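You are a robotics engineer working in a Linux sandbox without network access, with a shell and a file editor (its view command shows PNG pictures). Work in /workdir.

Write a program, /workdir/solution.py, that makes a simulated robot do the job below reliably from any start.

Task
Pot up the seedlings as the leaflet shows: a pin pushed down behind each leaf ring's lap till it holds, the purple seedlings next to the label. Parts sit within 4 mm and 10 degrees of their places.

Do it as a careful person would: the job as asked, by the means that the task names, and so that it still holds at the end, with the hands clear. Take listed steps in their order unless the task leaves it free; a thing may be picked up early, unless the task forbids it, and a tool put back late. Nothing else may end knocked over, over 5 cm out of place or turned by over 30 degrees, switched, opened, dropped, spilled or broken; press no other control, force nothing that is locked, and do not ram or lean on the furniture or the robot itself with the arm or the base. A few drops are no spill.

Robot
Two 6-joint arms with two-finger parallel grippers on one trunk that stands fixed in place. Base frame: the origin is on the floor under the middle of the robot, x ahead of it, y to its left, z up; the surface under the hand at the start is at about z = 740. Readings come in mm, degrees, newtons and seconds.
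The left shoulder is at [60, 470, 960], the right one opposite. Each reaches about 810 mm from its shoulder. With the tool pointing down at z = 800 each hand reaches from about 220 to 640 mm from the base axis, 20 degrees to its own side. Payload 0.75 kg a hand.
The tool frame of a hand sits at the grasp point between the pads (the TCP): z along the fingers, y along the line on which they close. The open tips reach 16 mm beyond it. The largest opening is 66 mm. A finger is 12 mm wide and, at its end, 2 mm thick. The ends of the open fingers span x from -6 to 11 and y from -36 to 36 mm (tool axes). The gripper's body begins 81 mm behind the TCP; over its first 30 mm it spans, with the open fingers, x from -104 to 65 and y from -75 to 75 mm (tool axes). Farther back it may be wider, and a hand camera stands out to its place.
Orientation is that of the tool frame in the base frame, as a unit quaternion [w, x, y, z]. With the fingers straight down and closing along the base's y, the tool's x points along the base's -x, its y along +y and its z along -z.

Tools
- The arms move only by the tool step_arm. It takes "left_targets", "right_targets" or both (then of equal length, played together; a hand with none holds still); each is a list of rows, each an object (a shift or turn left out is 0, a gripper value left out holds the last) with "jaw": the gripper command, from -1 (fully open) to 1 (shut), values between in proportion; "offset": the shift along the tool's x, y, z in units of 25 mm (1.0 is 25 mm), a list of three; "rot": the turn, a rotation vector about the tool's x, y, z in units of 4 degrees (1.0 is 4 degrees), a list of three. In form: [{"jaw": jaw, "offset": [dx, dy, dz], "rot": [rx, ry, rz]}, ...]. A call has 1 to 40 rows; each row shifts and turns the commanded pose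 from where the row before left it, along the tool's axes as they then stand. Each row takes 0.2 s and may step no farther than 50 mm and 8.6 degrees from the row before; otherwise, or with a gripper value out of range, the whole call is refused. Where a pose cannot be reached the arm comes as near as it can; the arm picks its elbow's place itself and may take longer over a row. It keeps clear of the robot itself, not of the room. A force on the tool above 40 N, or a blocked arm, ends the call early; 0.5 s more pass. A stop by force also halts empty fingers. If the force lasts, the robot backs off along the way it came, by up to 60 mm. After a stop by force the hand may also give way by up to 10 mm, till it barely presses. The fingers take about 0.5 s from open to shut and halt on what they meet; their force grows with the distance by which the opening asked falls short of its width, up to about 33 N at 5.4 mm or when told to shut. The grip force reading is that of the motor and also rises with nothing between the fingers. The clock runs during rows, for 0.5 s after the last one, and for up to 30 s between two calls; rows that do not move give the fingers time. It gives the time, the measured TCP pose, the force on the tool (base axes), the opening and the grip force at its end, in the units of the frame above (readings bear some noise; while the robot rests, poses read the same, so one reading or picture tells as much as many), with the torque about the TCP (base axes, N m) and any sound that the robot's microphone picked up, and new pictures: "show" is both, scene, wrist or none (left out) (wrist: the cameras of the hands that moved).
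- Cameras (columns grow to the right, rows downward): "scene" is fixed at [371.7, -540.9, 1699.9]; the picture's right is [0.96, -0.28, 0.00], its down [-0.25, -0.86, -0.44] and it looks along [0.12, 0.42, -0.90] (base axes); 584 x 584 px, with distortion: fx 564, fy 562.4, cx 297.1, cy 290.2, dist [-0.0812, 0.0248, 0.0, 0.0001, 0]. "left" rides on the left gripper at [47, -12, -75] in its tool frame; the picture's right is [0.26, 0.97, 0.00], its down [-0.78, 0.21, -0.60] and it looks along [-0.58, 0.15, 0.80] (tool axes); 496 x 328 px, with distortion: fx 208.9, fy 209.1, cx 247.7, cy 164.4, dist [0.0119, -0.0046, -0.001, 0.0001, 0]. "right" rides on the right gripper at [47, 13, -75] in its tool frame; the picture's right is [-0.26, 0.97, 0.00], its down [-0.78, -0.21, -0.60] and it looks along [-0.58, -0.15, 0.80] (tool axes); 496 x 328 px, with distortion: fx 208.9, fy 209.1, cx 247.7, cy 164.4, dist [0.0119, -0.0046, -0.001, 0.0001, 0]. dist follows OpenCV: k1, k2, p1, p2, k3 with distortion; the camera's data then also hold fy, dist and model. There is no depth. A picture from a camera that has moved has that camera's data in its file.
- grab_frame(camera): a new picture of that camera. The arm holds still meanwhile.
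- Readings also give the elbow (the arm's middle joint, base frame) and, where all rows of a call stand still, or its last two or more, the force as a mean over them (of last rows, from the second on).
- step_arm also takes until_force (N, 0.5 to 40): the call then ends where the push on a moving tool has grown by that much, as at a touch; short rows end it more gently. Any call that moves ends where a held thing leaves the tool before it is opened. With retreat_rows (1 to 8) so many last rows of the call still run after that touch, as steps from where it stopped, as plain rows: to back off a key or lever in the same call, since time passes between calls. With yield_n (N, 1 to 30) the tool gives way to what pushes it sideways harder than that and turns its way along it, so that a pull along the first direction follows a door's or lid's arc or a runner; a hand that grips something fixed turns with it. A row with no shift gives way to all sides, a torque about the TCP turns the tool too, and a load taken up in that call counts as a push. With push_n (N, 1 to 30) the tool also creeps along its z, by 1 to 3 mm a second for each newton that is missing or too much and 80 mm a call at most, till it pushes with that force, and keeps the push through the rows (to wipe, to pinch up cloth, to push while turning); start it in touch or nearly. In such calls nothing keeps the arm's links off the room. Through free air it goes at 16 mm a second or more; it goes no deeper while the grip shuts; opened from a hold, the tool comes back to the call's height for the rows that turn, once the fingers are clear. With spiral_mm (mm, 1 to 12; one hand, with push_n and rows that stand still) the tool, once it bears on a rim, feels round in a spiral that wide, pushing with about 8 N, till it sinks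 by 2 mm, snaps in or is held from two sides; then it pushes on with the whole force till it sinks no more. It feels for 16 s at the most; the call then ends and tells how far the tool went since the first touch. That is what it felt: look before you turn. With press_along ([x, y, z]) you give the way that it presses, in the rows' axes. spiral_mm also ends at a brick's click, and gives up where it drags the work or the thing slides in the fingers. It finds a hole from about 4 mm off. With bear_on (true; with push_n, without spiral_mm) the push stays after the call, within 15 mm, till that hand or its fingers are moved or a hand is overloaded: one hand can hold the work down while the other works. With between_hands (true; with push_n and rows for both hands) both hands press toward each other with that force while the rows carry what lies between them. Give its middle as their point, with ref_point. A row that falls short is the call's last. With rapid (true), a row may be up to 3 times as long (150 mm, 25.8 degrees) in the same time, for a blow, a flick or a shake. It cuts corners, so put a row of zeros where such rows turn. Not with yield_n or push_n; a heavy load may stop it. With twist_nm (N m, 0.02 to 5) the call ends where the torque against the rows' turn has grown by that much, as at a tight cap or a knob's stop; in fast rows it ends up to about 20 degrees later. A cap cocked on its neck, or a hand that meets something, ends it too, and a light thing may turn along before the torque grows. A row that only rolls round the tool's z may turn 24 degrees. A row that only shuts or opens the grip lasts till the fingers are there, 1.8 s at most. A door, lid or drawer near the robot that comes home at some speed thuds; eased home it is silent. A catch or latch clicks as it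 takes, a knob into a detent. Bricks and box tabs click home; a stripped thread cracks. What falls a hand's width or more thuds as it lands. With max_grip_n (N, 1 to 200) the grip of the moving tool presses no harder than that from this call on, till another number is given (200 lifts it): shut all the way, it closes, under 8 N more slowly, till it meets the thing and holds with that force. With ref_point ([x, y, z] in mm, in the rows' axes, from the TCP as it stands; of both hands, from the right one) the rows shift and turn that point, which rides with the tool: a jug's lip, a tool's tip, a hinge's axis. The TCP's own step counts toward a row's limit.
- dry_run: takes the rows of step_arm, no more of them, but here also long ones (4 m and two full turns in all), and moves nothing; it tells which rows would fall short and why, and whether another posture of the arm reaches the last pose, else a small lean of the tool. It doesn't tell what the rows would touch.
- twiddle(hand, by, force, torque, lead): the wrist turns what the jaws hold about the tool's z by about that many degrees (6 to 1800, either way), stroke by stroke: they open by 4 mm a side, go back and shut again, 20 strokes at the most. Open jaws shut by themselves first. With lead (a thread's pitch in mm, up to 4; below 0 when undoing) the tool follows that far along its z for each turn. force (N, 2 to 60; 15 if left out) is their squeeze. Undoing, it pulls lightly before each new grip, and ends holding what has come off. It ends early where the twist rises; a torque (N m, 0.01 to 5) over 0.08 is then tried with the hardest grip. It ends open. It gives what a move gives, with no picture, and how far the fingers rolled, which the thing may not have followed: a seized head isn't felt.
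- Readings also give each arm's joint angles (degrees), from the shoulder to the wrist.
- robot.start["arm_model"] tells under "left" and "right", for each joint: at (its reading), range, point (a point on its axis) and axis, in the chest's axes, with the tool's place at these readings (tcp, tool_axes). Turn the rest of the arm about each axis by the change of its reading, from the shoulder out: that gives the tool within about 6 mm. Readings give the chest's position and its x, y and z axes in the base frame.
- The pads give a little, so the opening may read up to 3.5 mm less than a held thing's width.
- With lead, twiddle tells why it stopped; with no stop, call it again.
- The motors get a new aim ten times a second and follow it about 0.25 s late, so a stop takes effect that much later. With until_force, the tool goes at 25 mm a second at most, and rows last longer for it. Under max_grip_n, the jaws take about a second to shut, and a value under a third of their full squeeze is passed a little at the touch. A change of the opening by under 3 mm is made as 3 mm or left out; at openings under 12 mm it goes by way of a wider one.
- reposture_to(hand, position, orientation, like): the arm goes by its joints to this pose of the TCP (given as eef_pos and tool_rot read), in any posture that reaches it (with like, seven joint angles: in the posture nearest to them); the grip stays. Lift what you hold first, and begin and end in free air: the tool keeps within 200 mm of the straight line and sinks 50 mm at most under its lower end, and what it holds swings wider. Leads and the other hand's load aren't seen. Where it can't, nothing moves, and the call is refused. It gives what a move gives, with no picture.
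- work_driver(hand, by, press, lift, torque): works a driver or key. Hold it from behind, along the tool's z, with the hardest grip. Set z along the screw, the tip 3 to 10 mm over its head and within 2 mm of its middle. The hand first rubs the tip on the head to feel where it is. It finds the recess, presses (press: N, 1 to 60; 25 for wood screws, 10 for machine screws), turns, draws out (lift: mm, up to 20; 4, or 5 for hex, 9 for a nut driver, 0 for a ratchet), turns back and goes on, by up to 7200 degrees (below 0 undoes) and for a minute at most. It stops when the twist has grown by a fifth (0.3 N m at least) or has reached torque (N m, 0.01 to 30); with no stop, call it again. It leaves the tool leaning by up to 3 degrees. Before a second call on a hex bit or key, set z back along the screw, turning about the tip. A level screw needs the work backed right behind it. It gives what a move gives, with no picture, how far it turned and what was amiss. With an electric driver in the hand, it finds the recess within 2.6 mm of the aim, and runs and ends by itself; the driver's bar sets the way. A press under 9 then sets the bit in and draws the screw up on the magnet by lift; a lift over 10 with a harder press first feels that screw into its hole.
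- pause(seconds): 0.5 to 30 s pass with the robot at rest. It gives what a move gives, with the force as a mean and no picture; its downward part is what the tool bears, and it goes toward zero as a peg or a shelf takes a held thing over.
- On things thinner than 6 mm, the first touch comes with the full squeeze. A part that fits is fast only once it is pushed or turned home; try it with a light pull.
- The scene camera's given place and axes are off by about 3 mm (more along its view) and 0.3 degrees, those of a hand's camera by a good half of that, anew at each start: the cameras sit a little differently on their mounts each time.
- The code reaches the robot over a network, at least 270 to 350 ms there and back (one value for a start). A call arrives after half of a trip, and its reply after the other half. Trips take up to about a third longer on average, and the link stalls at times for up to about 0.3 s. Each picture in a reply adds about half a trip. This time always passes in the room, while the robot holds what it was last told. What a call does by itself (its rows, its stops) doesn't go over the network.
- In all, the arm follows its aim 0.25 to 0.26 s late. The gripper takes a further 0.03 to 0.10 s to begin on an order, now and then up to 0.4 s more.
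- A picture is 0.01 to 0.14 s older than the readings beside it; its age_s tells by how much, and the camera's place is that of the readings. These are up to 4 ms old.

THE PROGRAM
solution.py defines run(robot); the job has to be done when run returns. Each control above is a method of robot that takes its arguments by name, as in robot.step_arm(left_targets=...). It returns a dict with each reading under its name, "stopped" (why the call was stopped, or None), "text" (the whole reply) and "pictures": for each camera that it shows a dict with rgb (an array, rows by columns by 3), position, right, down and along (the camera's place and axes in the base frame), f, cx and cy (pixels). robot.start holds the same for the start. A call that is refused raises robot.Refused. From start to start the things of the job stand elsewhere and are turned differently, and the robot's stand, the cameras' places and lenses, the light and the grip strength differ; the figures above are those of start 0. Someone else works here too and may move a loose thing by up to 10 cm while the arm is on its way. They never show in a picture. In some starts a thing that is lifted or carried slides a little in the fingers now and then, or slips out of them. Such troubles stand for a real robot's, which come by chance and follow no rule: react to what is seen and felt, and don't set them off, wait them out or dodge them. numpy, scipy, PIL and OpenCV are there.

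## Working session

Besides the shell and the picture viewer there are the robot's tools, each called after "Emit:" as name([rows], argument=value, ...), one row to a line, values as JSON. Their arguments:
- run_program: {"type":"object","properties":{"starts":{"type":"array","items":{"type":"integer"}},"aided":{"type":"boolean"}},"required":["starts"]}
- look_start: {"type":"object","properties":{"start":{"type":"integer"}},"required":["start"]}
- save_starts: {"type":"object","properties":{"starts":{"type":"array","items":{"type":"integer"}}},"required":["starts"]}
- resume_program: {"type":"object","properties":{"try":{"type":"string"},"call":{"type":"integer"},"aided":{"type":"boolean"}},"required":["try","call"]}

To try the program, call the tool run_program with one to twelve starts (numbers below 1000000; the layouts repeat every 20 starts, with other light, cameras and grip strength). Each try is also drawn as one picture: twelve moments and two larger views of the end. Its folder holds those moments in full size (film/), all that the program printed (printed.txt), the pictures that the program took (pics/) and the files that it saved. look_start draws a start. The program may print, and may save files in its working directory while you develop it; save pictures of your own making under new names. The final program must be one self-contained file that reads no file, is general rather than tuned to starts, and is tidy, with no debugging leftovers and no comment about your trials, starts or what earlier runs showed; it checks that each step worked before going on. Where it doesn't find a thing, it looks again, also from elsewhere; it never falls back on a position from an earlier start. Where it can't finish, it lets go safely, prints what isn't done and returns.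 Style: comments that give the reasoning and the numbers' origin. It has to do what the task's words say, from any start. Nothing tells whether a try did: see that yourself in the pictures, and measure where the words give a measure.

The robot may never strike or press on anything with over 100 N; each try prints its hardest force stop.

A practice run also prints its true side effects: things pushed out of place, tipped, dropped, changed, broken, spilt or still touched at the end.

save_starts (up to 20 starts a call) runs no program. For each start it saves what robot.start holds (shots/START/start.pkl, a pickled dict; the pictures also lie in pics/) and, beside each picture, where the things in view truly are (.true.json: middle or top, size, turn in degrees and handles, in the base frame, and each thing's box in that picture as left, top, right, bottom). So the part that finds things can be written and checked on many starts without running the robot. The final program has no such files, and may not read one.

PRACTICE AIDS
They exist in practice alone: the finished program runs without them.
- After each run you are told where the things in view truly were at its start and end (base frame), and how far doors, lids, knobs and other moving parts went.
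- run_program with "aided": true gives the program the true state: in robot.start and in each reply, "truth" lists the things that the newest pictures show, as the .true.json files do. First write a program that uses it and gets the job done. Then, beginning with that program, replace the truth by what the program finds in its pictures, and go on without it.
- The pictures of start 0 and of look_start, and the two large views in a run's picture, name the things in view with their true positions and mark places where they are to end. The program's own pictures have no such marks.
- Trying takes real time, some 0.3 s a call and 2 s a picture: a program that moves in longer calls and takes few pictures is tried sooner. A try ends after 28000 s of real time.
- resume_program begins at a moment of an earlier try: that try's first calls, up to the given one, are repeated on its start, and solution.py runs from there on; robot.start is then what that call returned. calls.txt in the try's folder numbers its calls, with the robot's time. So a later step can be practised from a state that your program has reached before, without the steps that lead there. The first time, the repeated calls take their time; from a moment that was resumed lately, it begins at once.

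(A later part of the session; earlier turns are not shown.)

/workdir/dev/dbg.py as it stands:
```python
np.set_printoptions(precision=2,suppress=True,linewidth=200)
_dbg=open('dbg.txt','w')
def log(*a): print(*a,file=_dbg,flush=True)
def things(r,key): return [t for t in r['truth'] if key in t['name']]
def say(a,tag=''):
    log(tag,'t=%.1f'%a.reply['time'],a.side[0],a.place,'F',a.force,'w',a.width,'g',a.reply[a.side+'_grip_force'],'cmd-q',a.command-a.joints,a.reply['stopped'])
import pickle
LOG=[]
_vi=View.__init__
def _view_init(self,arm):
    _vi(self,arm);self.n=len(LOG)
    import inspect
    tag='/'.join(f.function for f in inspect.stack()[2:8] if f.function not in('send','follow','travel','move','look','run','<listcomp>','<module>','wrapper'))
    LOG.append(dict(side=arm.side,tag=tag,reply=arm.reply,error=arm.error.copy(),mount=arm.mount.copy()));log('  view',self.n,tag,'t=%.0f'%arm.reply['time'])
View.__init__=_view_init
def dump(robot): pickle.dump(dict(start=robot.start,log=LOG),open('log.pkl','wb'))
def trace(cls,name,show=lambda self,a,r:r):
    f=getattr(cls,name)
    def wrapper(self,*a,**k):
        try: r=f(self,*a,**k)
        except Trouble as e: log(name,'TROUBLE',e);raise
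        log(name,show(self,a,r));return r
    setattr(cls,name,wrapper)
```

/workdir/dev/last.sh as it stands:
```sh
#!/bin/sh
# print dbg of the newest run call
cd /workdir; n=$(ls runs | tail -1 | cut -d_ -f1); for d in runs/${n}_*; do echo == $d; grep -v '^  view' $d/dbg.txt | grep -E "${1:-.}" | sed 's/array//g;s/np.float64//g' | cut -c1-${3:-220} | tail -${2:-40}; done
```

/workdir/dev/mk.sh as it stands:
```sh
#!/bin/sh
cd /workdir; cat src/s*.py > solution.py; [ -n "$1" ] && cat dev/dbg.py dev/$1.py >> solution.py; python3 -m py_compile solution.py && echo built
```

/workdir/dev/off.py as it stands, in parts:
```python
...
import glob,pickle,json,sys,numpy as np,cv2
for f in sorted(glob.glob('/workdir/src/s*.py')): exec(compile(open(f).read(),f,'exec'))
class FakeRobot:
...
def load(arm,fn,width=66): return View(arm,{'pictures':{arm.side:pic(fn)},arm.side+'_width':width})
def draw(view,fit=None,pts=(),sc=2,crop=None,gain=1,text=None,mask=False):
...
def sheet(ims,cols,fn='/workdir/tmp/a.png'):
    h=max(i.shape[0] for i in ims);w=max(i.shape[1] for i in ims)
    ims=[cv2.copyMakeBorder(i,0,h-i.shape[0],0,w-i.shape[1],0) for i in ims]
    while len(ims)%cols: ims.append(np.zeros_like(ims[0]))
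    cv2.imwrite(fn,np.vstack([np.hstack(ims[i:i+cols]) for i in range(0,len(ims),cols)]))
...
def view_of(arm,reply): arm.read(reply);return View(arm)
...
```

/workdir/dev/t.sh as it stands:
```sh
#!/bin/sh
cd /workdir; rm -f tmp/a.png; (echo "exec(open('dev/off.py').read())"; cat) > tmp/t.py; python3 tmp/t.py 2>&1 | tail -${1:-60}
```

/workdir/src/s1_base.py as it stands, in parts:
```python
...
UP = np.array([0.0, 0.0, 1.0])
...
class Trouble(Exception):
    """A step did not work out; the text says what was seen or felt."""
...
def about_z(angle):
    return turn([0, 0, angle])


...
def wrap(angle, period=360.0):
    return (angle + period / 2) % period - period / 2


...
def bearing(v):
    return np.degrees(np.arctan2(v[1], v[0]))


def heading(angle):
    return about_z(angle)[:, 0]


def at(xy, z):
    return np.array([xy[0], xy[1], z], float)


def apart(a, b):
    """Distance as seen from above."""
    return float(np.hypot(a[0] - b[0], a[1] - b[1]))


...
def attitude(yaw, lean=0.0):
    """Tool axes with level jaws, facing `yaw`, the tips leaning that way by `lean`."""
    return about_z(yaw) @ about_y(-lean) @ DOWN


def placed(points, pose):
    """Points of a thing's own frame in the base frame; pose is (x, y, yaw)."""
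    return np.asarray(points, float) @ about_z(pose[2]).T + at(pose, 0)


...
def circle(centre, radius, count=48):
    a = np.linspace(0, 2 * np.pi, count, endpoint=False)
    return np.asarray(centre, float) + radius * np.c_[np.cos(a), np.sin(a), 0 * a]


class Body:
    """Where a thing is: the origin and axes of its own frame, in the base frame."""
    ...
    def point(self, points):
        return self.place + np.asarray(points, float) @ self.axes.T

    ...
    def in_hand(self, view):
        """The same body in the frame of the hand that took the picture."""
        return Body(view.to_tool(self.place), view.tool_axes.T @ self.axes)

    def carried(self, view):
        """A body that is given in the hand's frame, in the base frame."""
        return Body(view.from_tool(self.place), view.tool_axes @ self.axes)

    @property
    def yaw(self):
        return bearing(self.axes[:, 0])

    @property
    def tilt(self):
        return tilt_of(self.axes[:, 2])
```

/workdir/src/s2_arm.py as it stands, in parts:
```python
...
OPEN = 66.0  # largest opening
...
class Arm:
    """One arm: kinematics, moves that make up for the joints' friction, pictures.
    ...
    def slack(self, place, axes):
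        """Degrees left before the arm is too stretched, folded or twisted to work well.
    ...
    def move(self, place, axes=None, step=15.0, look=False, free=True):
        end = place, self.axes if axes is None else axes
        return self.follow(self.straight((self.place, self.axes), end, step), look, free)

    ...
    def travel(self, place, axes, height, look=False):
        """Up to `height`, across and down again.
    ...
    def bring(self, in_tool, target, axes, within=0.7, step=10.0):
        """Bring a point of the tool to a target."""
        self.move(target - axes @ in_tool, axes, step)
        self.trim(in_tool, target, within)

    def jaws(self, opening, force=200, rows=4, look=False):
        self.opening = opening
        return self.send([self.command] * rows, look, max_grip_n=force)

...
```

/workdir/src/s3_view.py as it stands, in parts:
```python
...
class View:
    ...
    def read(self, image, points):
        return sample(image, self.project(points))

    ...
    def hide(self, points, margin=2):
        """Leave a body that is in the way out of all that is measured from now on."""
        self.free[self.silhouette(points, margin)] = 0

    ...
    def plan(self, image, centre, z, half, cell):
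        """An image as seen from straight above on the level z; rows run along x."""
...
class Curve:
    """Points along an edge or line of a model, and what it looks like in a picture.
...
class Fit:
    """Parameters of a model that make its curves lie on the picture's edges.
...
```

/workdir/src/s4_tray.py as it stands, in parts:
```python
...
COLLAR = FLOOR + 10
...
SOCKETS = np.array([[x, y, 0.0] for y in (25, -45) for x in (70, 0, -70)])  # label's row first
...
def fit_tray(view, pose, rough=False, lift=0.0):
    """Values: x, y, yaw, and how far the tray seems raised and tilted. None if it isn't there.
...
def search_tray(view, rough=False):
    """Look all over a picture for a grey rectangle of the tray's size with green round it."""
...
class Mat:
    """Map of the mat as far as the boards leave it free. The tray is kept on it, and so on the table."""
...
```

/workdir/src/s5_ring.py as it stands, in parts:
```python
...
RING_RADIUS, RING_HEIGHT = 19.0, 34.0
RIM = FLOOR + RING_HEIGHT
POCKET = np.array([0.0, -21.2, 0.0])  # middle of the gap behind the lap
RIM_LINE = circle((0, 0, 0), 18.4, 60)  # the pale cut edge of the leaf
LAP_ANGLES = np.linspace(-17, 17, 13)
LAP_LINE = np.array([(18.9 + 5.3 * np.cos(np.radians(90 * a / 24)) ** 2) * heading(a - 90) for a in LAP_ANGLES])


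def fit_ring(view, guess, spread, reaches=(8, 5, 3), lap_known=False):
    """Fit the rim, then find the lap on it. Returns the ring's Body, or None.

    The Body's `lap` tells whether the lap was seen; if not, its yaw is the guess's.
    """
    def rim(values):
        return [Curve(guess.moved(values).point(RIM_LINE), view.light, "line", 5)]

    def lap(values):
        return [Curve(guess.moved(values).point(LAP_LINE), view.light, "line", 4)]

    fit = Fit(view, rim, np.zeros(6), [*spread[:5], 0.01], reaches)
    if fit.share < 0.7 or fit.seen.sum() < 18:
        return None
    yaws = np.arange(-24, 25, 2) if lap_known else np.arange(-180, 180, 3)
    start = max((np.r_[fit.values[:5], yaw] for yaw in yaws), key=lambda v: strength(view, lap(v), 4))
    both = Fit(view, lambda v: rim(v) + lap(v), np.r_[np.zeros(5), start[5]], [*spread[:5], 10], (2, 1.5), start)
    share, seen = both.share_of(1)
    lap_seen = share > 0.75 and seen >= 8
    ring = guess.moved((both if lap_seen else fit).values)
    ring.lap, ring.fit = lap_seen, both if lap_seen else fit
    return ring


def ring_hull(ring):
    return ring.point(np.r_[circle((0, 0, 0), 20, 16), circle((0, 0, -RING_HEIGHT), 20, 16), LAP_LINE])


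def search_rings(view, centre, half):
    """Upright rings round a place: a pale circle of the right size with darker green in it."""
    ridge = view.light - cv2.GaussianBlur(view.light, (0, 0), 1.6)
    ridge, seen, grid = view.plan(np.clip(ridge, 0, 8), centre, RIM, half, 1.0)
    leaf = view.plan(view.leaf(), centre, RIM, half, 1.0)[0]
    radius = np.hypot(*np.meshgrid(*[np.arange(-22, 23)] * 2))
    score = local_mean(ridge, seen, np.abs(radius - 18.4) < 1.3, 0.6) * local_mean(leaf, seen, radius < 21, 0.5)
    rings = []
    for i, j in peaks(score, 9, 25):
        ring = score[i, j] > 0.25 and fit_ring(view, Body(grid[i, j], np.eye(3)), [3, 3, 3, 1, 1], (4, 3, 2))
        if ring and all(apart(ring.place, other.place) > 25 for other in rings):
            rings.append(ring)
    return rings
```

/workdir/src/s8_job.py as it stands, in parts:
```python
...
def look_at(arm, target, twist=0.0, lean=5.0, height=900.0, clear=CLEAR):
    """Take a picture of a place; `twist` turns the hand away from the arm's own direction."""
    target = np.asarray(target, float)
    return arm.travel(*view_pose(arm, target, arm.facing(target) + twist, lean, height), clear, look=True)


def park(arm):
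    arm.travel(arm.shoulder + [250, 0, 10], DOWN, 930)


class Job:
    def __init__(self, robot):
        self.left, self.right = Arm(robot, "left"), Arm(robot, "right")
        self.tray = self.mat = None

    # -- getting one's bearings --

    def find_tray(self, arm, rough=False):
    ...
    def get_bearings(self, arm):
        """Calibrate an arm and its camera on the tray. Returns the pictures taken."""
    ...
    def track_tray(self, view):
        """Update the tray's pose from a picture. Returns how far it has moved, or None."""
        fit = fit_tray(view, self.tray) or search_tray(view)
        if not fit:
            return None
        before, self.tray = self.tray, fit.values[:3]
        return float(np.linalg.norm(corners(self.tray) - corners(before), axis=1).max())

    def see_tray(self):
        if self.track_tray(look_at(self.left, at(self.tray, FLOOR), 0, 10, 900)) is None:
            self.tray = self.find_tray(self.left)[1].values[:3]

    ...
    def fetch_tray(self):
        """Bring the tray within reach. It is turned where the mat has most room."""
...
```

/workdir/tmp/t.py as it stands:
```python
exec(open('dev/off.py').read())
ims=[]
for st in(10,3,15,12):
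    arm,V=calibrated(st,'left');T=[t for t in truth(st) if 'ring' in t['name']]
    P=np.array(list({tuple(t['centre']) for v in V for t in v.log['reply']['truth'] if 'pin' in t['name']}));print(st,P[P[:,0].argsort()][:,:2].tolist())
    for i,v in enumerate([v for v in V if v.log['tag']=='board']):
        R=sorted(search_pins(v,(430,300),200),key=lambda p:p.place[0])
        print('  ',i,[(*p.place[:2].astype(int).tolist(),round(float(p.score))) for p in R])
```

```bash
cd /workdir; python3 - <<'E'
import re
p='dev/off.py';s=open(p).read()
s=s.replace("for f in sorted(glob.glob('/workdir/src/s*.py')): exec(compile(open(f).read(),f,'exec'))","open('/workdir/tmp/all.py','w').write(''.join(open(f).read() for f in sorted(glob.glob('/workdir/src/s*.py'))))\nexec(compile(open('/workdir/tmp/all.py').read(),'/workdir/tmp/all.py','exec'))")
s+='''
class Run:
    """views of a run with the calibration they had then"""
    def __init__(s,name):
        d=pickle.load(open(glob.glob(f'/workdir/runs/{name}*/log.pkl')[0],'rb'));s.log=d['log'];s.start=d['start'];s.robot=FakeRobot(d['start'])
    def __getitem__(s,n):
        l=s.log[n];arm=Arm(s.robot,l['side']);arm.error=l['error'];arm.mount=l['mount'];v=view_of(arm,l['reply']);v.log=l;v.n=n;return v
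    def tagged(s,tag): return [s[n] for n,l in enumerate(s.log) if tag in l['tag']]
def tr(v,key): return [t for t in v.log['reply'].get('truth',[]) if key in t['name']]
'''
open(p,'w').write(s)
p='src/s1_base.py';s=open(p).read()
s=s.replace('''    @property
    def yaw(self):''','''    def raised(self, by):
        return Body(self.place + by * UP, self.axes)

    def hand_pose(self, held):
        """Where the hand is when the thing that it holds as `held` is here."""
        axes = self.axes @ held.axes.T
        return self.place - axes @ held.place, axes

    @property
    def yaw(self):''')
open(p,'w').write(s)
p='src/s8_job.py';s=open(p).read()
s=s.replace('''        self.tray = self.mat = None
''','''        self.tray = self.mat = None
        self.rings = {}  # what sits in the tray, by socket, in the tray's frame
        self.loose_rings = []
''')
s=s.replace('''        fit = fit_tray(view, self.tray) or search_tray(view)
        if not fit:''','''        for ring in self.rings.values():
            view.hide(ring_hull(self.on_tray(ring)))
        fit = fit_tray(view, self.tray) or search_tray(view)
        if not fit:''')
s=s.replace('''    def see_tray(self):''','''    def on_tray(self, body):
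        """A body that is given in the tray's frame, in the base frame."""
        return Body(placed(body.place, self.tray), about_z(self.tray[2]) @ body.axes)

    def in_tray(self, body):
        back = about_z(-self.tray[2])
        return Body(back @ (body.place - at(self.tray, 0)), back @ body.axes)

    def see_tray(self):''')
s=s.replace('''def park(arm):''','''def plan_grip(arm, in_tool, facings, places, most_lean=30):
    """The most upright hold on a thing with which the arm has room at all these places of it.

    `in_tool` is where the thing's origin is to lie in the hand; `facings` are the hand's
    directions in the thing's own frame, the best first.
    """
    for lean in range(0, most_lean + 1, 2):
        for facing in facings:
            held = Body(in_tool, attitude(facing, lean).T)
            if all(arm.slack(*place.raised(up).hand_pose(held)) > 0 for place in places for up in (0, 50)):
                return held
    raise Trouble(f"it is out of the {arm.side} arm's reach")


def park(arm):''')
s=s.rstrip('\n')+'\n'
open(p,'w').write(s)
open('src/s9a_rings.py','w').write('''
    # -- step 2: the rings --

    def find_rings(self):
        """Look over the board on the left until it has shown as many rings as are still needed."""
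        self.loose_rings = []
        for x, y in (350, 380), (480, 380), (350, 480), (480, 480), (350, 260), (480, 260):
            view = look_at(self.left, (x, y, RIM), 0, 5, 930)
            for ring in search_rings(view, (x + 30, y), 170):
                known = self.loose_rings + [self.on_tray(r) for r in self.rings.values()]
                if all(apart(ring.place, other.place) > 25 for other in known):
                    self.loose_rings.append(ring)
            if len(self.loose_rings) + len(self.rings) >= 6:
                break
        if not self.loose_rings:
            raise Trouble("no ring is seen")

    def take_ring(self, ring, seat):
        """Grip a ring across, the fingers beside its lap. Returns it in the hand's frame."""
        arm = self.left
        ring = Body(ring.place, about_z(ring.yaw))
        for _ in range(4):
            held = plan_grip(arm, RING_IN_HAND, (125, 110, 90, 70, 55), (ring, seat))
            view = arm.travel(*ring.raised(45).hand_pose(held), RING_CARRY, look=True)
            seen = fit_ring(view, Body(ring.place, about_z(ring.yaw)), [8, 8, 3, 1, 1])
            if not seen:
                raise Trouble("the ring is no longer where it was")
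            settled = seen.lap and apart(seen.place, ring.place) < 6 and abs(wrap(seen.yaw - ring.yaw)) < 10
            ring = Body(seen.place, about_z(seen.yaw + 60 * (not seen.lap)))
            if settled:
                break
        else:
            raise Trouble("the ring's lap is not seen")
        place, axes = ring.hand_pose(held)
        arm.move(place + 25 * UP, axes)
        arm.bring(held.place, ring.place, axes, 1.2)
        arm.jaws(0, RING_GRIP, 8)
        if abs(arm.width - 2 * RING_RADIUS) > 4:
            raise Trouble(f"the fingers closed to {arm.width:.0f} mm, not on a ring")
        return held

    def seat_ring(self, socket):
        arm, seat = self.left, Body(SOCKETS[socket] + RIM * UP, np.eye(3))
        if not self.loose_rings:
            self.find_rings()
        held = self.take_ring(self.loose_rings.pop(0), self.on_tray(seat))
        above = 40.0
        for _ in range(4):
            view = arm.travel(*self.on_tray(seat).raised(above).hand_pose(held), RING_CARRY * (above > 30), look=True)
            ring = fit_ring(view, held.carried(view), [4, 1.5, 3, 3, 3], lap_known=True)
            if not ring:
                raise Trouble("the ring is no longer in the hand")
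            held = ring.in_hand(view)
            view.hide(ring_hull(ring))
            moved = self.track_tray(view)
            if moved is None:
                raise Trouble("the tray is no longer where it was")
            if above < 30 and moved < 3:
                break
            above = 40.0 if moved > 10 else 16.0
        goal = self.on_tray(seat)
        place, axes = goal.hand_pose(held)
        foot = held.point([0, 0, -RING_HEIGHT])
        arm.bring(foot, at(goal.place, COLLAR + 3), axes, step=4.0)
        arm.move(place - 2 * UP, axes, step=3.0, free=False)
        arm.jaws(52, rows=3)
        arm.opening = OPEN
        view = arm.move(arm.place + 50 * UP, look=True)
        ring = fit_ring(view, goal, [3, 3, 3, 2, 2], lap_known=True)
        if not ring:
            raise Trouble("the ring is not in its collar")
        self.rings[socket] = self.in_tray(ring)
''')
p='src/s5_ring.py';s=open(p).read()
s=s.replace('''RIM_LINE =''','''RING_IN_HAND = np.array([3.5, 0.0, 0.0])  # the tips reach 15 mm down its wall, and stay above the collar
RING_GRIP = 4.0  # N; it is only a rolled leaf
RING_CARRY = 840.0  # height of the TCP at which a held ring clears other rings and pins
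RIM_LINE =''')
open(p,'w').write(s)
open('dev/e8.py','w').write('''
def B(b): return None if b is None else (b.place.round(1),round(float(b.yaw),1),round(b.tilt,1))
def tru(arm,key,near):
    T=[t for t in arm.reply.get('truth',[]) if key in t['name']]
    if not T: return None
    t=min(T,key=lambda t:apart(t['centre'],near));return t['centre'],t['yaw'],t['tilt']
_fr=fit_ring
def fit_ring(view,*a,**k):
    r=_fr(view,*a,**k)
    import inspect
    if inspect.stack()[1].function!='search_rings':
        t=tru(view.arm,'ring',a[0].place)
        if t: t=((np.array(t[0])+about_z(t[1])@[0,2.5,17]).round(1),t[1],t[2])
        log(' fit_ring',view.n,B(r),r and (r.lap,round(r.fit.share,2),r.in_hand(view).place),'true',t)
    return r
trace(Job,'track_tray',lambda s,a,r:(r,s.tray))
trace(Job,'find_rings',lambda s,a,r:[B(x) for x in s.loose_rings])
trace(Job,'seat_ring',lambda s,a,r:(B(s.rings[a[0]]),s.left.reply['time']))
trace(Arm,'jaws',lambda s,a,r:(a,s.width,s.place,s.reply[s.side+'_grip_force'],s.force))
def run(robot):
    j=Job(robot)
    try:
        park(j.right)
        V=j.get_bearings(j.left)
        j.mat=Mat(V,j.tray)
        j.fetch_tray()
        for k in range(6): j.seat_ring(k)
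        j.see_tray()
        a=j.left
        for x,y,tw,h in (350,300,0,900),(450,300,0,900),(550,300,0,900),(400,280,30,860),(500,280,30,860),(400,280,-40,860),(500,280,-40,860):
            look_at(a,(x,y,770),tw,5,h)
    except Trouble as e: log('TROUBLE',e)
    finally: dump(robot)
''')
E
dev/mk.sh e8
```

```text
built
```

Emit:
run_program(starts=[0,7], aided=true)

```text
start 0: the program ran to its end; ended at 129 s after 34 calls; force stops 0; side effects: pot ring is still touched; picture: runs/013_start0/film.png
truly, at the start (base frame, mm): black potting tray middle [503.0, -23.0, 757.0], turned -97.0 degrees; rolled leaf ring middle [373.0, 390.0, 765.0], turned -78.0 degrees; green plug seedling middle [385.0, -238.0, 789.0], turned -86.0 degrees; rolled leaf ring middle [369.0, 315.0, 765.0], turned -133.0 degrees; green plug seedling middle [505.0, -309.0, 789.0], turned -86.0 degrees; rolled leaf ring middle [457.0, 384.0, 765.0], turned -33.0 degrees; green plug seedling middle [397.0, -397.0, 789.0], turned -86.0 degrees; rolled leaf ring middle [452.0, 308.0, 765.0], turned -88.0 degrees; purple plug seedling middle [499.0, -229.0, 789.0], turned -86.0 degrees; rolled leaf ring middle [539.0, 382.0, 765.0], turned -113.0 degrees; purple plug seedling middle [391.0, -317.0, 789.0], turned -86.0 degrees; rolled leaf ring middle [535.0, 302.0, 765.0], turned -58.0 degrees; purple plug seedling middle [516.0, -404.0, 789.0], turned 121.0 degrees; yellow row label middle [594.0, -282.0, 789.0], turned -86.0 degrees; parts board middle [475.0, -311.0, 754.0], turned -86.0 degrees; seed cloth middle [677.0, -500.0, 764.0], its own corners [[578.0, -481.0, 754.0], [652.0, -509.0, 741.0], [769.0, -518.0, 741.0], [669.0, -460.0, 778.0]], 14%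 lying open
truly, at the end (base frame, mm): black potting tray middle [429.0, 77.0, 757.0], turned -178.0 degrees; rolled leaf ring middle [373.0, 390.0, 765.0], turned -78.0 degrees; green plug seedling middle [385.0, -238.0, 789.0], turned -86.0 degrees; rolled leaf ring middle [369.0, 315.0, 765.0], turned -133.0 degrees; green plug seedling middle [505.0, -309.0, 789.0], turned -86.0 degrees; rolled leaf ring middle [457.0, 384.0, 765.0], turned -33.0 degrees; green plug seedling middle [397.0, -397.0, 789.0], turned -86.0 degrees; rolled leaf ring middle [452.0, 308.0, 765.0], turned -88.0 degrees; purple plug seedling middle [499.0, -229.0, 789.0], turned -86.0 degrees; rolled leaf ring middle [539.0, 381.0, 765.0], turned -113.0 degrees; purple plug seedling middle [391.0, -317.0, 789.0], turned -86.0 degrees; rolled leaf ring middle [535.0, 302.0, 765.0], turned -58.0 degrees; purple plug seedling middle [516.0, -404.0, 789.0], turned 121.0 degrees; yellow row label middle [594.0, -282.0, 789.0], turned -86.0 degrees; parts board middle [489.0, 314.0, 786.0], turned -93.0 degrees; parts board middle [475.0, -311.0, 754.0], turned -86.0 degrees

start 7: the program ran to its end; ended at 163 s after 47 calls; force stops 0; side effects: pot ring is still touched; picture: runs/013_start7/film.png
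truly, at the start (base frame, mm): black potting tray middle [519.0, 131.0, 757.0], turned -92.0 degrees; rolled leaf ring middle [365.0, 513.0, 765.0], turned -73.0 degrees; green plug seedling middle [395.0, -65.0, 789.0], turned -90.0 degrees; rolled leaf ring middle [368.0, 438.0, 765.0], turned -128.0 degrees; green plug seedling middle [510.0, -145.0, 789.0], turned -90.0 degrees; rolled leaf ring middle [449.0, 515.0, 765.0], turned -28.0 degrees; green plug seedling middle [395.0, -225.0, 789.0], turned -90.0 degrees; rolled leaf ring middle [450.0, 439.0, 765.0], turned -83.0 degrees; purple plug seedling middle [524.0, -83.0, 789.0], turned -62.0 degrees; rolled leaf ring middle [530.0, 521.0, 765.0], turned -108.0 degrees; purple plug seedling middle [395.0, -145.0, 789.0], turned -90.0 degrees; rolled leaf ring middle [534.0, 441.0, 765.0], turned -53.0 degrees; purple plug seedling middle [510.0, -225.0, 789.0], turned -90.0 degrees; yellow row label middle [601.0, -125.0, 789.0], turned -90.0 degrees; parts board middle [480.0, -145.0, 754.0], turned -90.0 degrees; parts board middle [487.0, 448.0, 786.0], turned -88.0 degrees
truly, at the end (base frame, mm): black potting tray middle [448.0, 116.0, 757.0], turned -179.0 degrees; rolled leaf ring middle [365.0, 513.0, 765.0], turned -73.0 degrees; green plug seedling middle [395.0, -65.0, 789.0], turned -90.0 degrees; rolled leaf ring middle [368.0, 438.0, 765.0], turned -128.0 degrees; green plug seedling middle [510.0, -145.0, 789.0], turned -90.0 degrees; rolled leaf ring middle [449.0, 515.0, 765.0], turned -28.0 degrees; green plug seedling middle [395.0, -225.0, 789.0], turned -90.0 degrees; rolled leaf ring middle [378.0, 92.0, 771.0], turned -178.0 degrees; purple plug seedling middle [524.0,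 -83.0, 789.0], turned -62.0 degrees; rolled leaf ring middle [530.0, 521.0, 765.0], turned -108.0 degrees; purple plug seedling middle [395.0, -145.0, 789.0], turned -90.0 degrees; rolled leaf ring middle [531.0, 441.0, 765.0], turned -52.0 degrees; purple plug seedling middle [510.0, -225.0, 789.0], turned -90.0 degrees; yellow row label middle [601.0, -125.0, 789.0], turned -90.0 degrees; parts board middle [487.0, 448.0, 786.0], turned -88.0 degrees; leaflet middle [836.0, 183.0, 873.0], turned -95.0 degrees
```

```bash
cd /workdir; dev/last.sh . 30 260
```

```text
== runs/013_start0
track_tray (0.5621820553627408, ([499.31, -25.56, -97.35]))
jaws ((0, 20, 8), 31.7, ([460.45,  13.26, 766.86]), 19.3, ([-5.3,  6.8,  2.1]))
jaws ((66.0,), 66.0, ([495.88,  63.56, 767.69]), 0.0, ([-12.2,  11.5,   3. ]))
track_tray (18.986852408604037, ([ 465.58,   16.7 , -174.58]))
track_tray (1.0561986841519593, ([ 465.84,   16.96, -174.31]))
jaws ((0, 20, 8), 31.5, ([495.47,  67.45, 765.24]), 19.8, ([-10.4,  10.5,   1.7]))
jaws ((66.0,), 66.0, ([459.37, 126.68, 766.07]), 0.0, ([ 9.3, -8.8, -5.3]))
track_tray (8.468291490754854, ([ 425.86,   74.45, -178.48]))
find_rings [(([535.8, 376.7, 783.3]), -113.9, 0.9), (([449.4, 305.6, 782.5]), -89.4, 0.3), (([453.7, 382.8, 783.9]), -35.3, 0.6), (([530.2, 300. , 783.1]), 0.0, 0.6), (([373.5, 388.2, 781.5]), -79.3, 0.3), (([367.4, 310.6, 781.7]), -134.1, 0.4)]
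 fit_ring 16 (([540.1, 378.1, 779.2]), -113.9, 0.1) (True, (1.0), ([-5.98,  3.85, 43.4 ])) true (([541.3, 381. , 782. ]), -113.0, 0)
jaws ((0, 4.0, 8), 31.5, ([542.88, 377.88, 779.69]), 4.1, ([ 2.2, -0.2,  0.1]))
seat_ring TROUBLE the fingers closed to 32 mm, not on a ring
TROUBLE the fingers closed to 32 mm, not on a ring
== runs/013_start7
track_tray (0.8721790044615383, ([518.51, 128.99, -92.84]))
jaws ((0, 20, 8), 31.5, ([508.4 , 133.  , 765.55]), 19.5, ([10. , -7.6,  6. ]))
jaws ((66.0,), 66.0, ([476.35, 153.95, 765.8 ]), 0.0, ([-2.5,  1.3,  0.8]))
track_tray (16.301584830218818, ([ 472.66,  146.05, -176.15]))
track_tray (0.2456042074412098, ([ 472.56,  146.15, -176.19]))
jaws ((0, 20, 8), 31.7, ([474.25, 155.96, 765.29]), 19.6, ([ 5.2, -4. ,  4.7]))
jaws ((66.0,), 66.0, ([448.41, 122.4 , 765.58]), 0.1, ([-4.8,  5.1,  0.8]))
track_tray (8.06717571218161, ([ 448.94,  115.22, -179.25]))
find_rings [(([453.1, 437.9, 781.8]), -83.6, 0.2), (([534.1, 440.3, 782.7]), -0.0, 0.5), (([369.6, 513.3, 780.4]), -73.2, 0.1), (([372. , 435.6, 780.1]), -127.2, 0.2), (([453.3, 516. , 780.2]), -27.5, 0.2), (([534.9, 516.9, 782.8]), -107.5, 0.1)]
 fit_ring 15 (([455.8, 438.5, 778.7]), -83.4, 0.4) (True, (1.0), ([-0.82,  2.38, 47.56])) true (([452.5, 439.3, 782. ]), -83.0, 0)
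jaws ((0, 4.0, 8), 34.3, ([460.81, 440.85, 779.4 ]), 1.7, ([ 7.5, -1. ,  0.2]))
 fit_ring 16 (([384.8,  90.1, 821. ]), -176.3, 4.3) (True, (0.9), ([3.62, 0.77, 4.17])) true (([383.1,  92.5, 829. ]), -177.0, 1)
track_tray (0.32979524786991554, ([ 448.76,  114.96, -179.25]))
 fit_ring 17 (([383. ,  87.4, 800.6]), -180.0, 2.7) (True, (0.94), ([3.28, 1.13, 5.11])) true (([381. ,  90.5, 810. ]), 180.0, 4)
track_tray (0.40720916270180246, ([ 449.  ,  115.24, -179.26]))
jaws ((52,), 52.3, ([380.31,  81.12, 787.82]), 0.0, ([-3. ,  4.5,  2.8]))
 fit_ring 18 (([378.4,  88.4, 782.7]), -178.9, 0.7) (True, (1.0), ([ 1.4 ,  1.22, 54.57])) true (([378.1,  89.5, 788. ]), -178.0, 0)
seat_ring ((([ 71. ,  25.9, 782.7]), 0.4, 0.7), 141.6)
 fit_ring 19 (([538.4, 440.9, 778.4]), -53.0, 0.5) (True, (1.0), ([ 1.03, -9.13, 47.4 ])) true (([536. , 442.5, 782. ]), -53.0, 0)
 fit_ring 20 (([538.8, 441. , 778.4]), -53.4, 0.2) (True, (1.0), ([ 1.41,  0.72, 46.32])) true (([536. , 442.5, 782. ]), -53.0, 0)
jaws ((0, 4.0, 8), 32.2, ([537.11, 444.57, 776.69]), 3.3, ([-2.8, -0.3,  1.8]))
seat_ring TROUBLE the fingers closed to 32 mm, not on a ring
TROUBLE the fingers closed to 32 mm, not on a ring
```

```bash
cd /workdir; dev/t.sh <<'E'
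R=Run('013_start7')
ims=[]
for n in (15,16,17,18):
    v=R[n];print(v.tool_place,v.width)
    ims.append(draw(v,sc=2.5,crop=(130,90,400,328),text=n,gain=1.2))
sheet(ims,2)
E
```

```text
[456.81 436.61 826.27] 66.0
[386.19  86.68 825.22] 34.3
[383.98  83.71 805.45] 34.3
[379.72  81.6  836.89] 66.0
```

View /workdir/tmp/a.png

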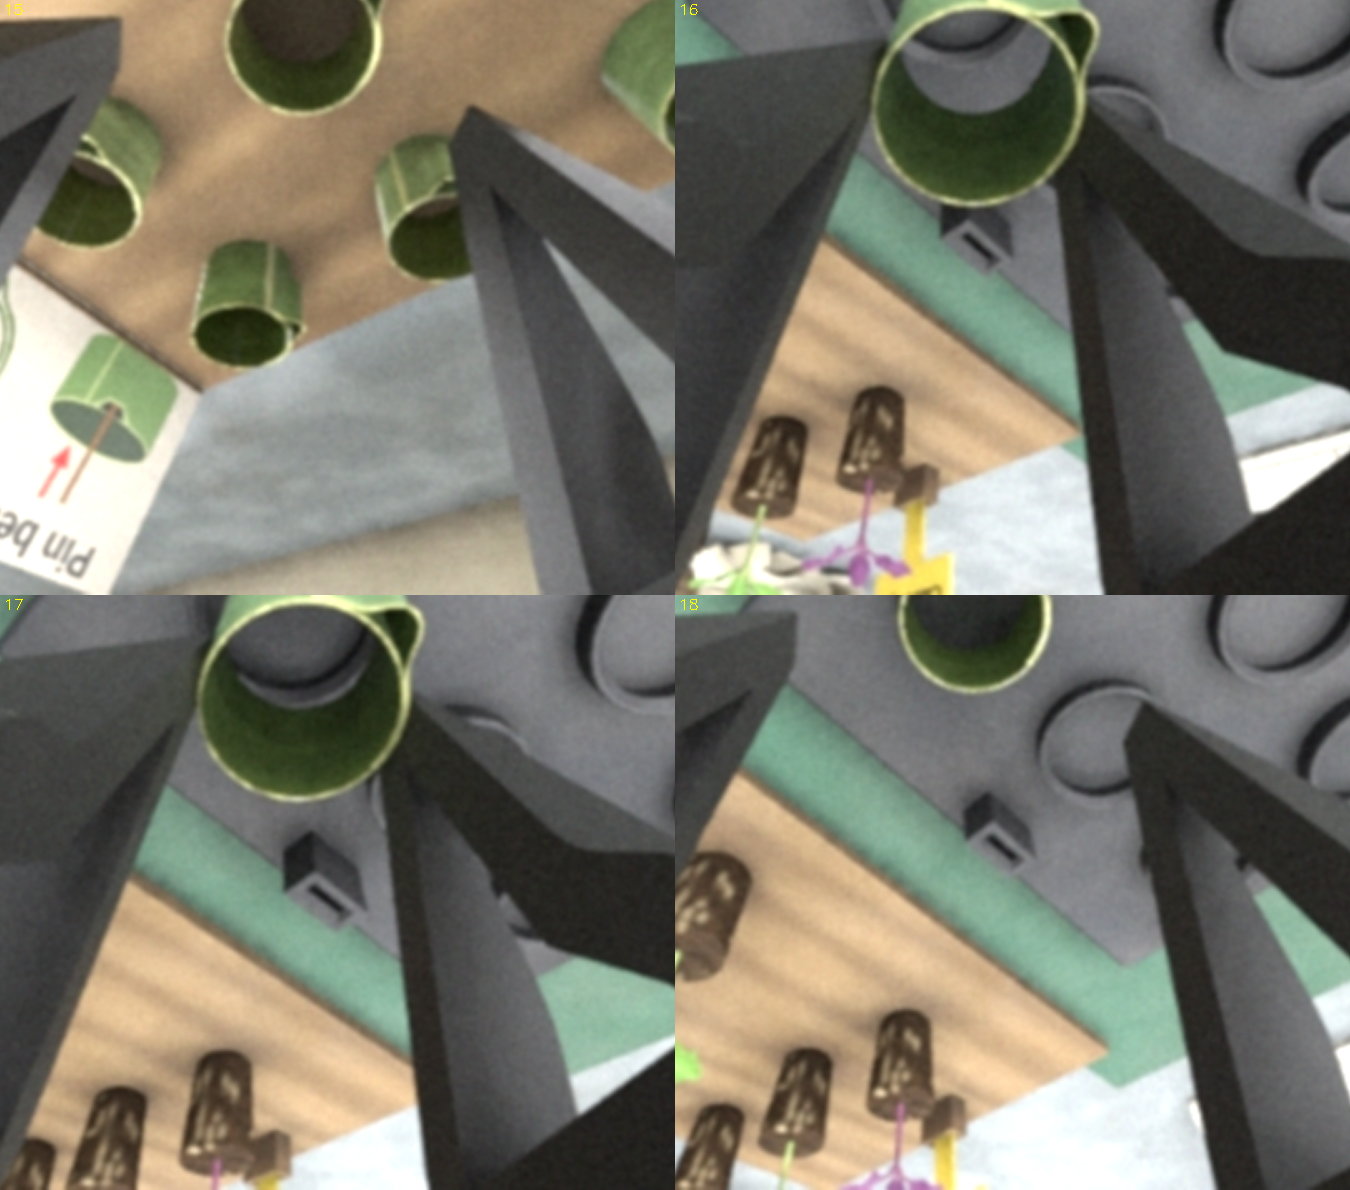

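```bash
cd /workdir; dev/t.sh <<'E'
R=Run('013_start7')
ims=[]
for n,c,z in ((15,(455,438),782),(18,(378,89),788),(16,(384,90),828),(17,(383,87),808.5)):
    v=R[n]
    im,seen,grid=v.plan(v.rgb,c,z,32,0.1)
    im=np.clip(im[::-1,::-1,::-1]*1.2,0,255).astype(np.uint8).copy()
    L=v.plan(v.light,c,z,32,0.1)[0]
    # ridge radius by angle
    cen=np.array(c,float)
    for it in range(4):
        P=[]
        for a in range(0,360,6):
            rr=np.arange(14,22,.05);p=at(cen,z)+rr[:,None]*heading(a)
            f=lambda d:v.read(v.light,p+d*heading(a))
            s=f(0)-(f(.9)+f(-.9))/2;P.append(p[s.argmax(),:2])
        P=np.array(P);e=cv2.fitEllipse(P.astype(np.float32));cen=np.array(e[0])
    print(n,np.round(e[0],1),np.round(e[1],1),round(e[2]),'tool y bearing',bearing(v.tool_axes[:,1]).round(),np.median(np.linalg.norm(P-cen,axis=1)))
    for r in (17.7,19,24): cv2.circle(im,(int(320-(cen[1]-c[1])*10),int(320-(cen[0]-c[0])*10)),int(r*10),(255,0,255),1)
    ims.append(im)
sheet(ims,2)
E
```

```text
15 [455.1 437.4] [35.6 36.1] 163 tool y bearing 131.0 17.87549422110471
18 [377.1  89.2] [35.3 35.5] 77 tool y bearing 34.0 17.698491466277204
16 [381.8  92.2] [32.4 35.5] 41 tool y bearing 36.0 16.875489807645927
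17 [379.9  89.4] [32.5 34.2] 41 tool y bearing 33.0 16.65097872325142
```

View /workdir/tmp/a.png

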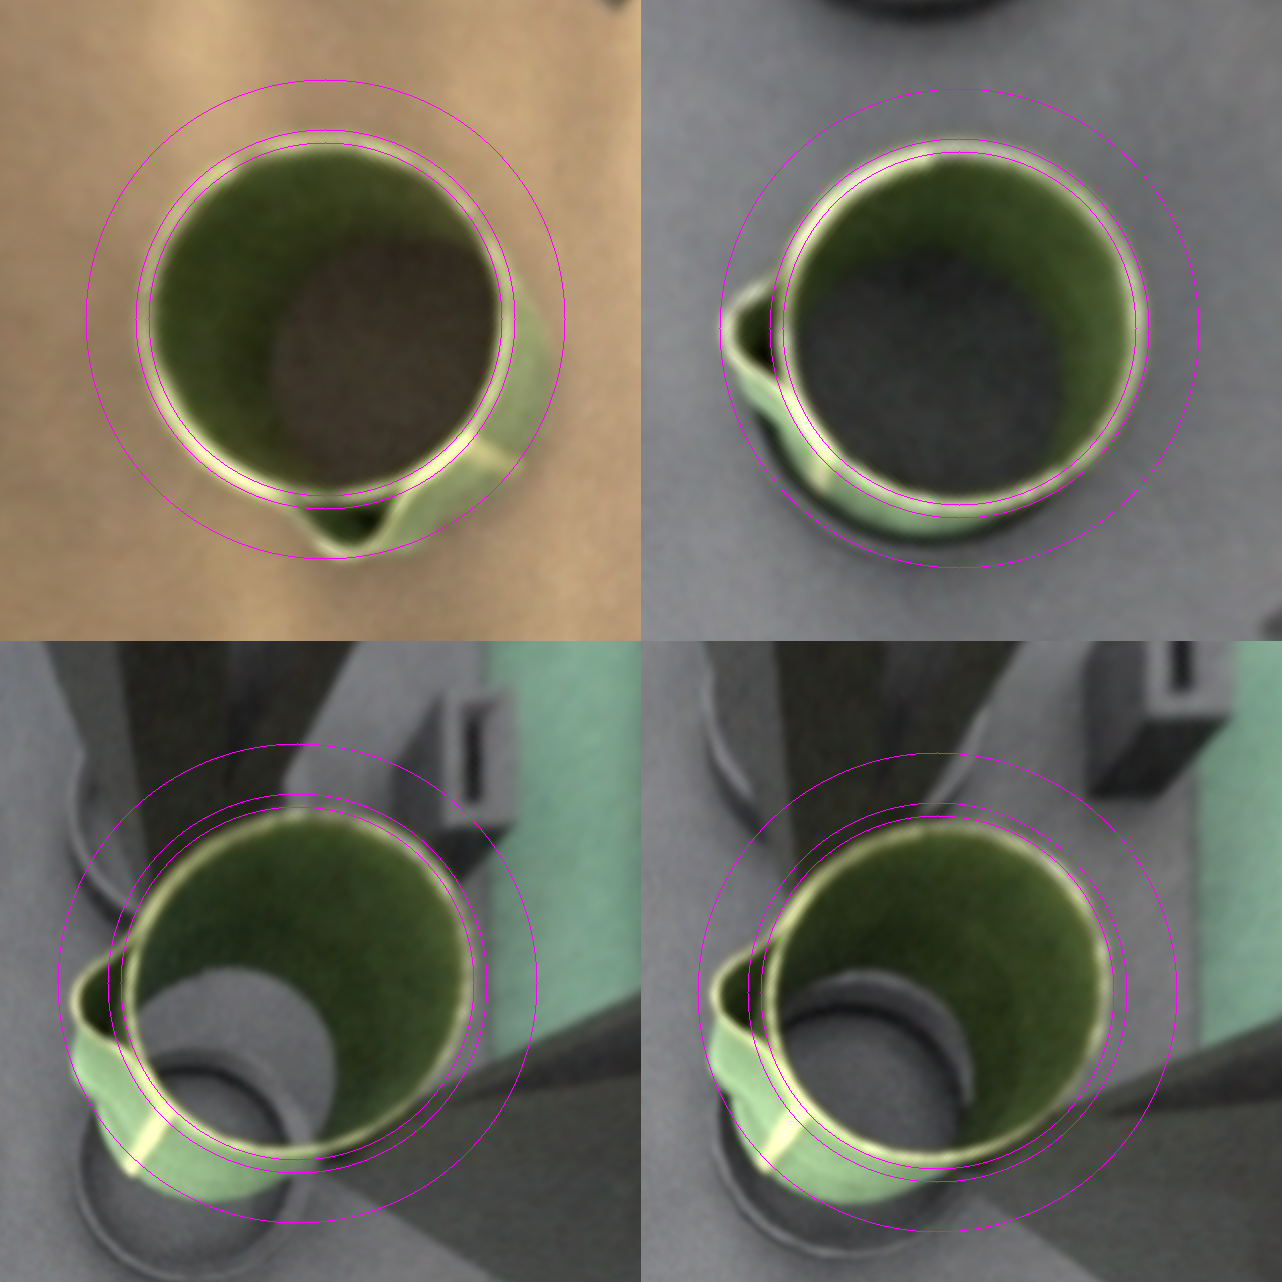

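```bash
cd /workdir; python3 - <<'E'
p='src/s5_ring.py';s=open(p).read()
s=s.replace("RIM_LINE = circle((0, 0, 0), 18.4, 60)","RIM_LINE = circle((0, 0, 0), 17.75, 60)")
s=s.replace("(18.9 + 5.3 *","(18.2 + 5.1 *")
s=s.replace("np.abs(radius - 18.4)","np.abs(radius - 17.75)")
s=s.replace('''def fit_ring(view, guess, spread, reaches=(8, 5, 3), lap_known=False):''','''def fit_ring(view, guess, spread, reaches=(8, 5, 3), lap_known=False, gripped=False):''')
s=s.replace('''    def rim(values):
        return [Curve(guess.moved(values).point(RIM_LINE), view.light, "line", 5)]

    def lap(values):
        return [Curve(guess.moved(values).point(LAP_LINE), view.light, "line", 4)]

    fit = Fit(view, rim, np.zeros(6), [*spread[:5], 0.01], reaches)''','''    def shaped(points, values):
        ring, across = guess.moved(values), view.tool_axes[:, 1]
        return ring.point(points) - np.outer(points @ ring.axes.T @ across, across) * values[6] / (2 * RING_RADIUS)

    def rim(values):
        return [Curve(shaped(RIM_LINE, values), view.light, "line", 5)]

    def lap(values):
        return [Curve(shaped(LAP_LINE, values), view.light, "line", 4)]

    # The last value says by how much the fingers squash the ring.
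    squash, doubt = (2 * RING_RADIUS - 0.5 - view.width, 1.0) if gripped else (0.0, 0.01)
    fit = Fit(view, rim, np.r_[np.zeros(6), squash], [*spread, 0.01, doubt], reaches)''')
s=s.replace("np.r_[fit.values[:5], yaw] for","np.r_[fit.values[:5], yaw, fit.values[6]] for")
s=s.replace("np.r_[np.zeros(5), start[5]], [*spread[:5], 10], (2, 1.5), start)","np.r_[np.zeros(5), start[5], squash], [*spread, 10, doubt],\n               (2, 1.5), start)")
open(p,'w').write(s)
p='src/s9a_rings.py';s=open(p).read()
s=s.replace('''        arm.jaws(0, RING_GRIP, 8)
        if abs(arm.width - 2 * RING_RADIUS) > 4:
            raise Trouble(f"the fingers closed to {arm.width:.0f} mm, not on a ring")
        return held''','''        arm.jaws(2 * RING_RADIUS - 5, RING_GRIP, 8)
        return held''')
s=s.replace("[4, 1.5, 3, 3, 3], lap_known=True)","[3, 1.5, 2, 1.5, 1.5], lap_known=True, gripped=True)")
s=s.replace("arm.move(place - 2 * UP, axes, step=3.0, free=False)","arm.move(place - 4 * UP, axes, step=3.0, free=False, look=True)")
open(p,'w').write(s)
p='dev/e8.py';s=open(p).read()
s=s.replace("def run(robot):",'''_mv=Arm.move
def _move(self,*a,**k):
    r=_mv(self,*a,**k)
    if k.get('free')==False: log(' pressed',self.place,'to',a[0],self.force,tru(self,'ring',self.place),self.reply['text'][:0])
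    return r
Arm.move=_move
def run(robot):''').replace("round(r.fit.share,2),","round(r.fit.share,2),r.fit.values[6].round(1),")
open(p,'w').write(s)
E
dev/mk.sh e8
```

```text
built
```

Emit:
run_program(starts=[0,7], aided=true)

```text
start 0: the program ran to its end; ended at 128 s after 32 calls; force stops 0; side effects: pot ring is still touched; picture: runs/014_start0/film.png
truly, at the start (base frame, mm): black potting tray middle [503.0, -23.0, 757.0], turned -97.0 degrees; rolled leaf ring middle [373.0, 390.0, 765.0], turned -78.0 degrees; green plug seedling middle [385.0, -238.0, 789.0], turned -86.0 degrees; rolled leaf ring middle [369.0, 315.0, 765.0], turned -133.0 degrees; green plug seedling middle [505.0, -309.0, 789.0], turned -86.0 degrees; rolled leaf ring middle [457.0, 384.0, 765.0], turned -33.0 degrees; green plug seedling middle [397.0, -397.0, 789.0], turned -86.0 degrees; rolled leaf ring middle [452.0, 308.0, 765.0], turned -88.0 degrees; purple plug seedling middle [499.0, -229.0, 789.0], turned -86.0 degrees; rolled leaf ring middle [539.0, 382.0, 765.0], turned -113.0 degrees; purple plug seedling middle [391.0, -317.0, 789.0], turned -86.0 degrees; rolled leaf ring middle [535.0, 302.0, 765.0], turned -58.0 degrees; purple plug seedling middle [516.0, -404.0, 789.0], turned 121.0 degrees; yellow row label middle [594.0, -282.0, 789.0], turned -86.0 degrees; parts board middle [475.0, -311.0, 754.0], turned -86.0 degrees; seed cloth middle [677.0, -500.0, 764.0], its own corners [[578.0, -481.0, 754.0], [652.0, -509.0, 741.0], [769.0, -518.0, 741.0], [669.0, -460.0, 778.0]], 14% lying open
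truly, at the end (base frame, mm): black potting tray middle [429.0, 75.0, 757.0], turned -178.0 degrees; rolled leaf ring middle [373.0, 390.0, 765.0], turned -78.0 degrees; green plug seedling middle [385.0, -238.0, 789.0], turned -86.0 degrees; rolled leaf ring middle [369.0, 315.0, 765.0], turned -133.0 degrees; green plug seedling middle [505.0, -309.0, 789.0], turned -86.0 degrees; rolled leaf ring middle [457.0, 384.0, 765.0], turned -33.0 degrees; green plug seedling middle [397.0, -397.0, 789.0], turned -86.0 degrees; rolled leaf ring middle [359.0, 51.0, 775.0], turned -178.0 degrees; purple plug seedling middle [499.0, -229.0, 789.0], turned -86.0 degrees; rolled leaf ring middle [539.0, 382.0, 765.0], turned -113.0 degrees; purple plug seedling middle [391.0, -317.0, 789.0], turned -86.0 degrees; rolled leaf ring middle [535.0, 302.0, 765.0], turned -58.0 degrees; purple plug seedling middle [516.0, -404.0, 789.0], turned 121.0 degrees; yellow row label middle [594.0, -282.0, 789.0], turned -86.0 degrees; parts board middle [489.0, 314.0, 786.0], turned -93.0 degrees; parts board middle [475.0, -311.0, 754.0], turned -86.0 degrees

start 7: the program ran to its end; ended at 191 s after 53 calls; force stops 0; side effects: pot ring is still touched; picture: runs/014_start7/film.png
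truly, at the start (base frame, mm): black potting tray middle [519.0, 131.0, 757.0], turned -92.0 degrees; rolled leaf ring middle [365.0, 513.0, 765.0], turned -73.0 degrees; green plug seedling middle [395.0, -65.0, 789.0], turned -90.0 degrees; rolled leaf ring middle [368.0, 438.0, 765.0], turned -128.0 degrees; green plug seedling middle [510.0, -145.0, 789.0], turned -90.0 degrees; rolled leaf ring middle [449.0, 515.0, 765.0], turned -28.0 degrees; green plug seedling middle [395.0, -225.0, 789.0], turned -90.0 degrees; rolled leaf ring middle [450.0, 439.0, 765.0], turned -83.0 degrees; purple plug seedling middle [524.0, -83.0, 789.0], turned -62.0 degrees; rolled leaf ring middle [530.0, 521.0, 765.0], turned -108.0 degrees; purple plug seedling middle [395.0, -145.0, 789.0], turned -90.0 degrees; rolled leaf ring middle [534.0, 441.0, 765.0], turned -53.0 degrees; purple plug seedling middle [510.0, -225.0, 789.0], turned -90.0 degrees; yellow row label middle [601.0, -125.0, 789.0], turned -90.0 degrees; parts board middle [480.0, -145.0, 754.0], turned -90.0 degrees; parts board middle [487.0, 448.0, 786.0], turned -88.0 degrees
truly, at the end (base frame, mm): black potting tray middle [449.0, 119.0, 757.0], turned -179.0 degrees; rolled leaf ring middle [365.0, 513.0, 765.0], turned -73.0 degrees; green plug seedling middle [395.0, -65.0, 789.0], turned -90.0 degrees; rolled leaf ring middle [368.0, 438.0, 765.0], turned -128.0 degrees; green plug seedling middle [510.0, -145.0, 789.0], turned -90.0 degrees; rolled leaf ring middle [449.0, 515.0, 765.0], turned -28.0 degrees; green plug seedling middle [395.0, -225.0, 789.0], turned -90.0 degrees; rolled leaf ring middle [449.0, 439.0, 765.0], turned -82.0 degrees; purple plug seedling middle [524.0,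 -83.0, 789.0], turned -62.0 degrees; rolled leaf ring middle [530.0, 521.0, 765.0], turned -108.0 degrees; purple plug seedling middle [395.0, -145.0, 789.0], turned -90.0 degrees; rolled leaf ring middle [534.0, 441.0, 765.0], turned -53.0 degrees; purple plug seedling middle [510.0, -225.0, 789.0], turned -90.0 degrees; yellow row label middle [601.0, -125.0, 789.0], turned -90.0 degrees; palm rib pin middle [505.0, 364.0, 768.0], turned -178.0 degrees; palm rib pin middle [549.0, 365.0, 768.0], turned -178.0 degrees
```

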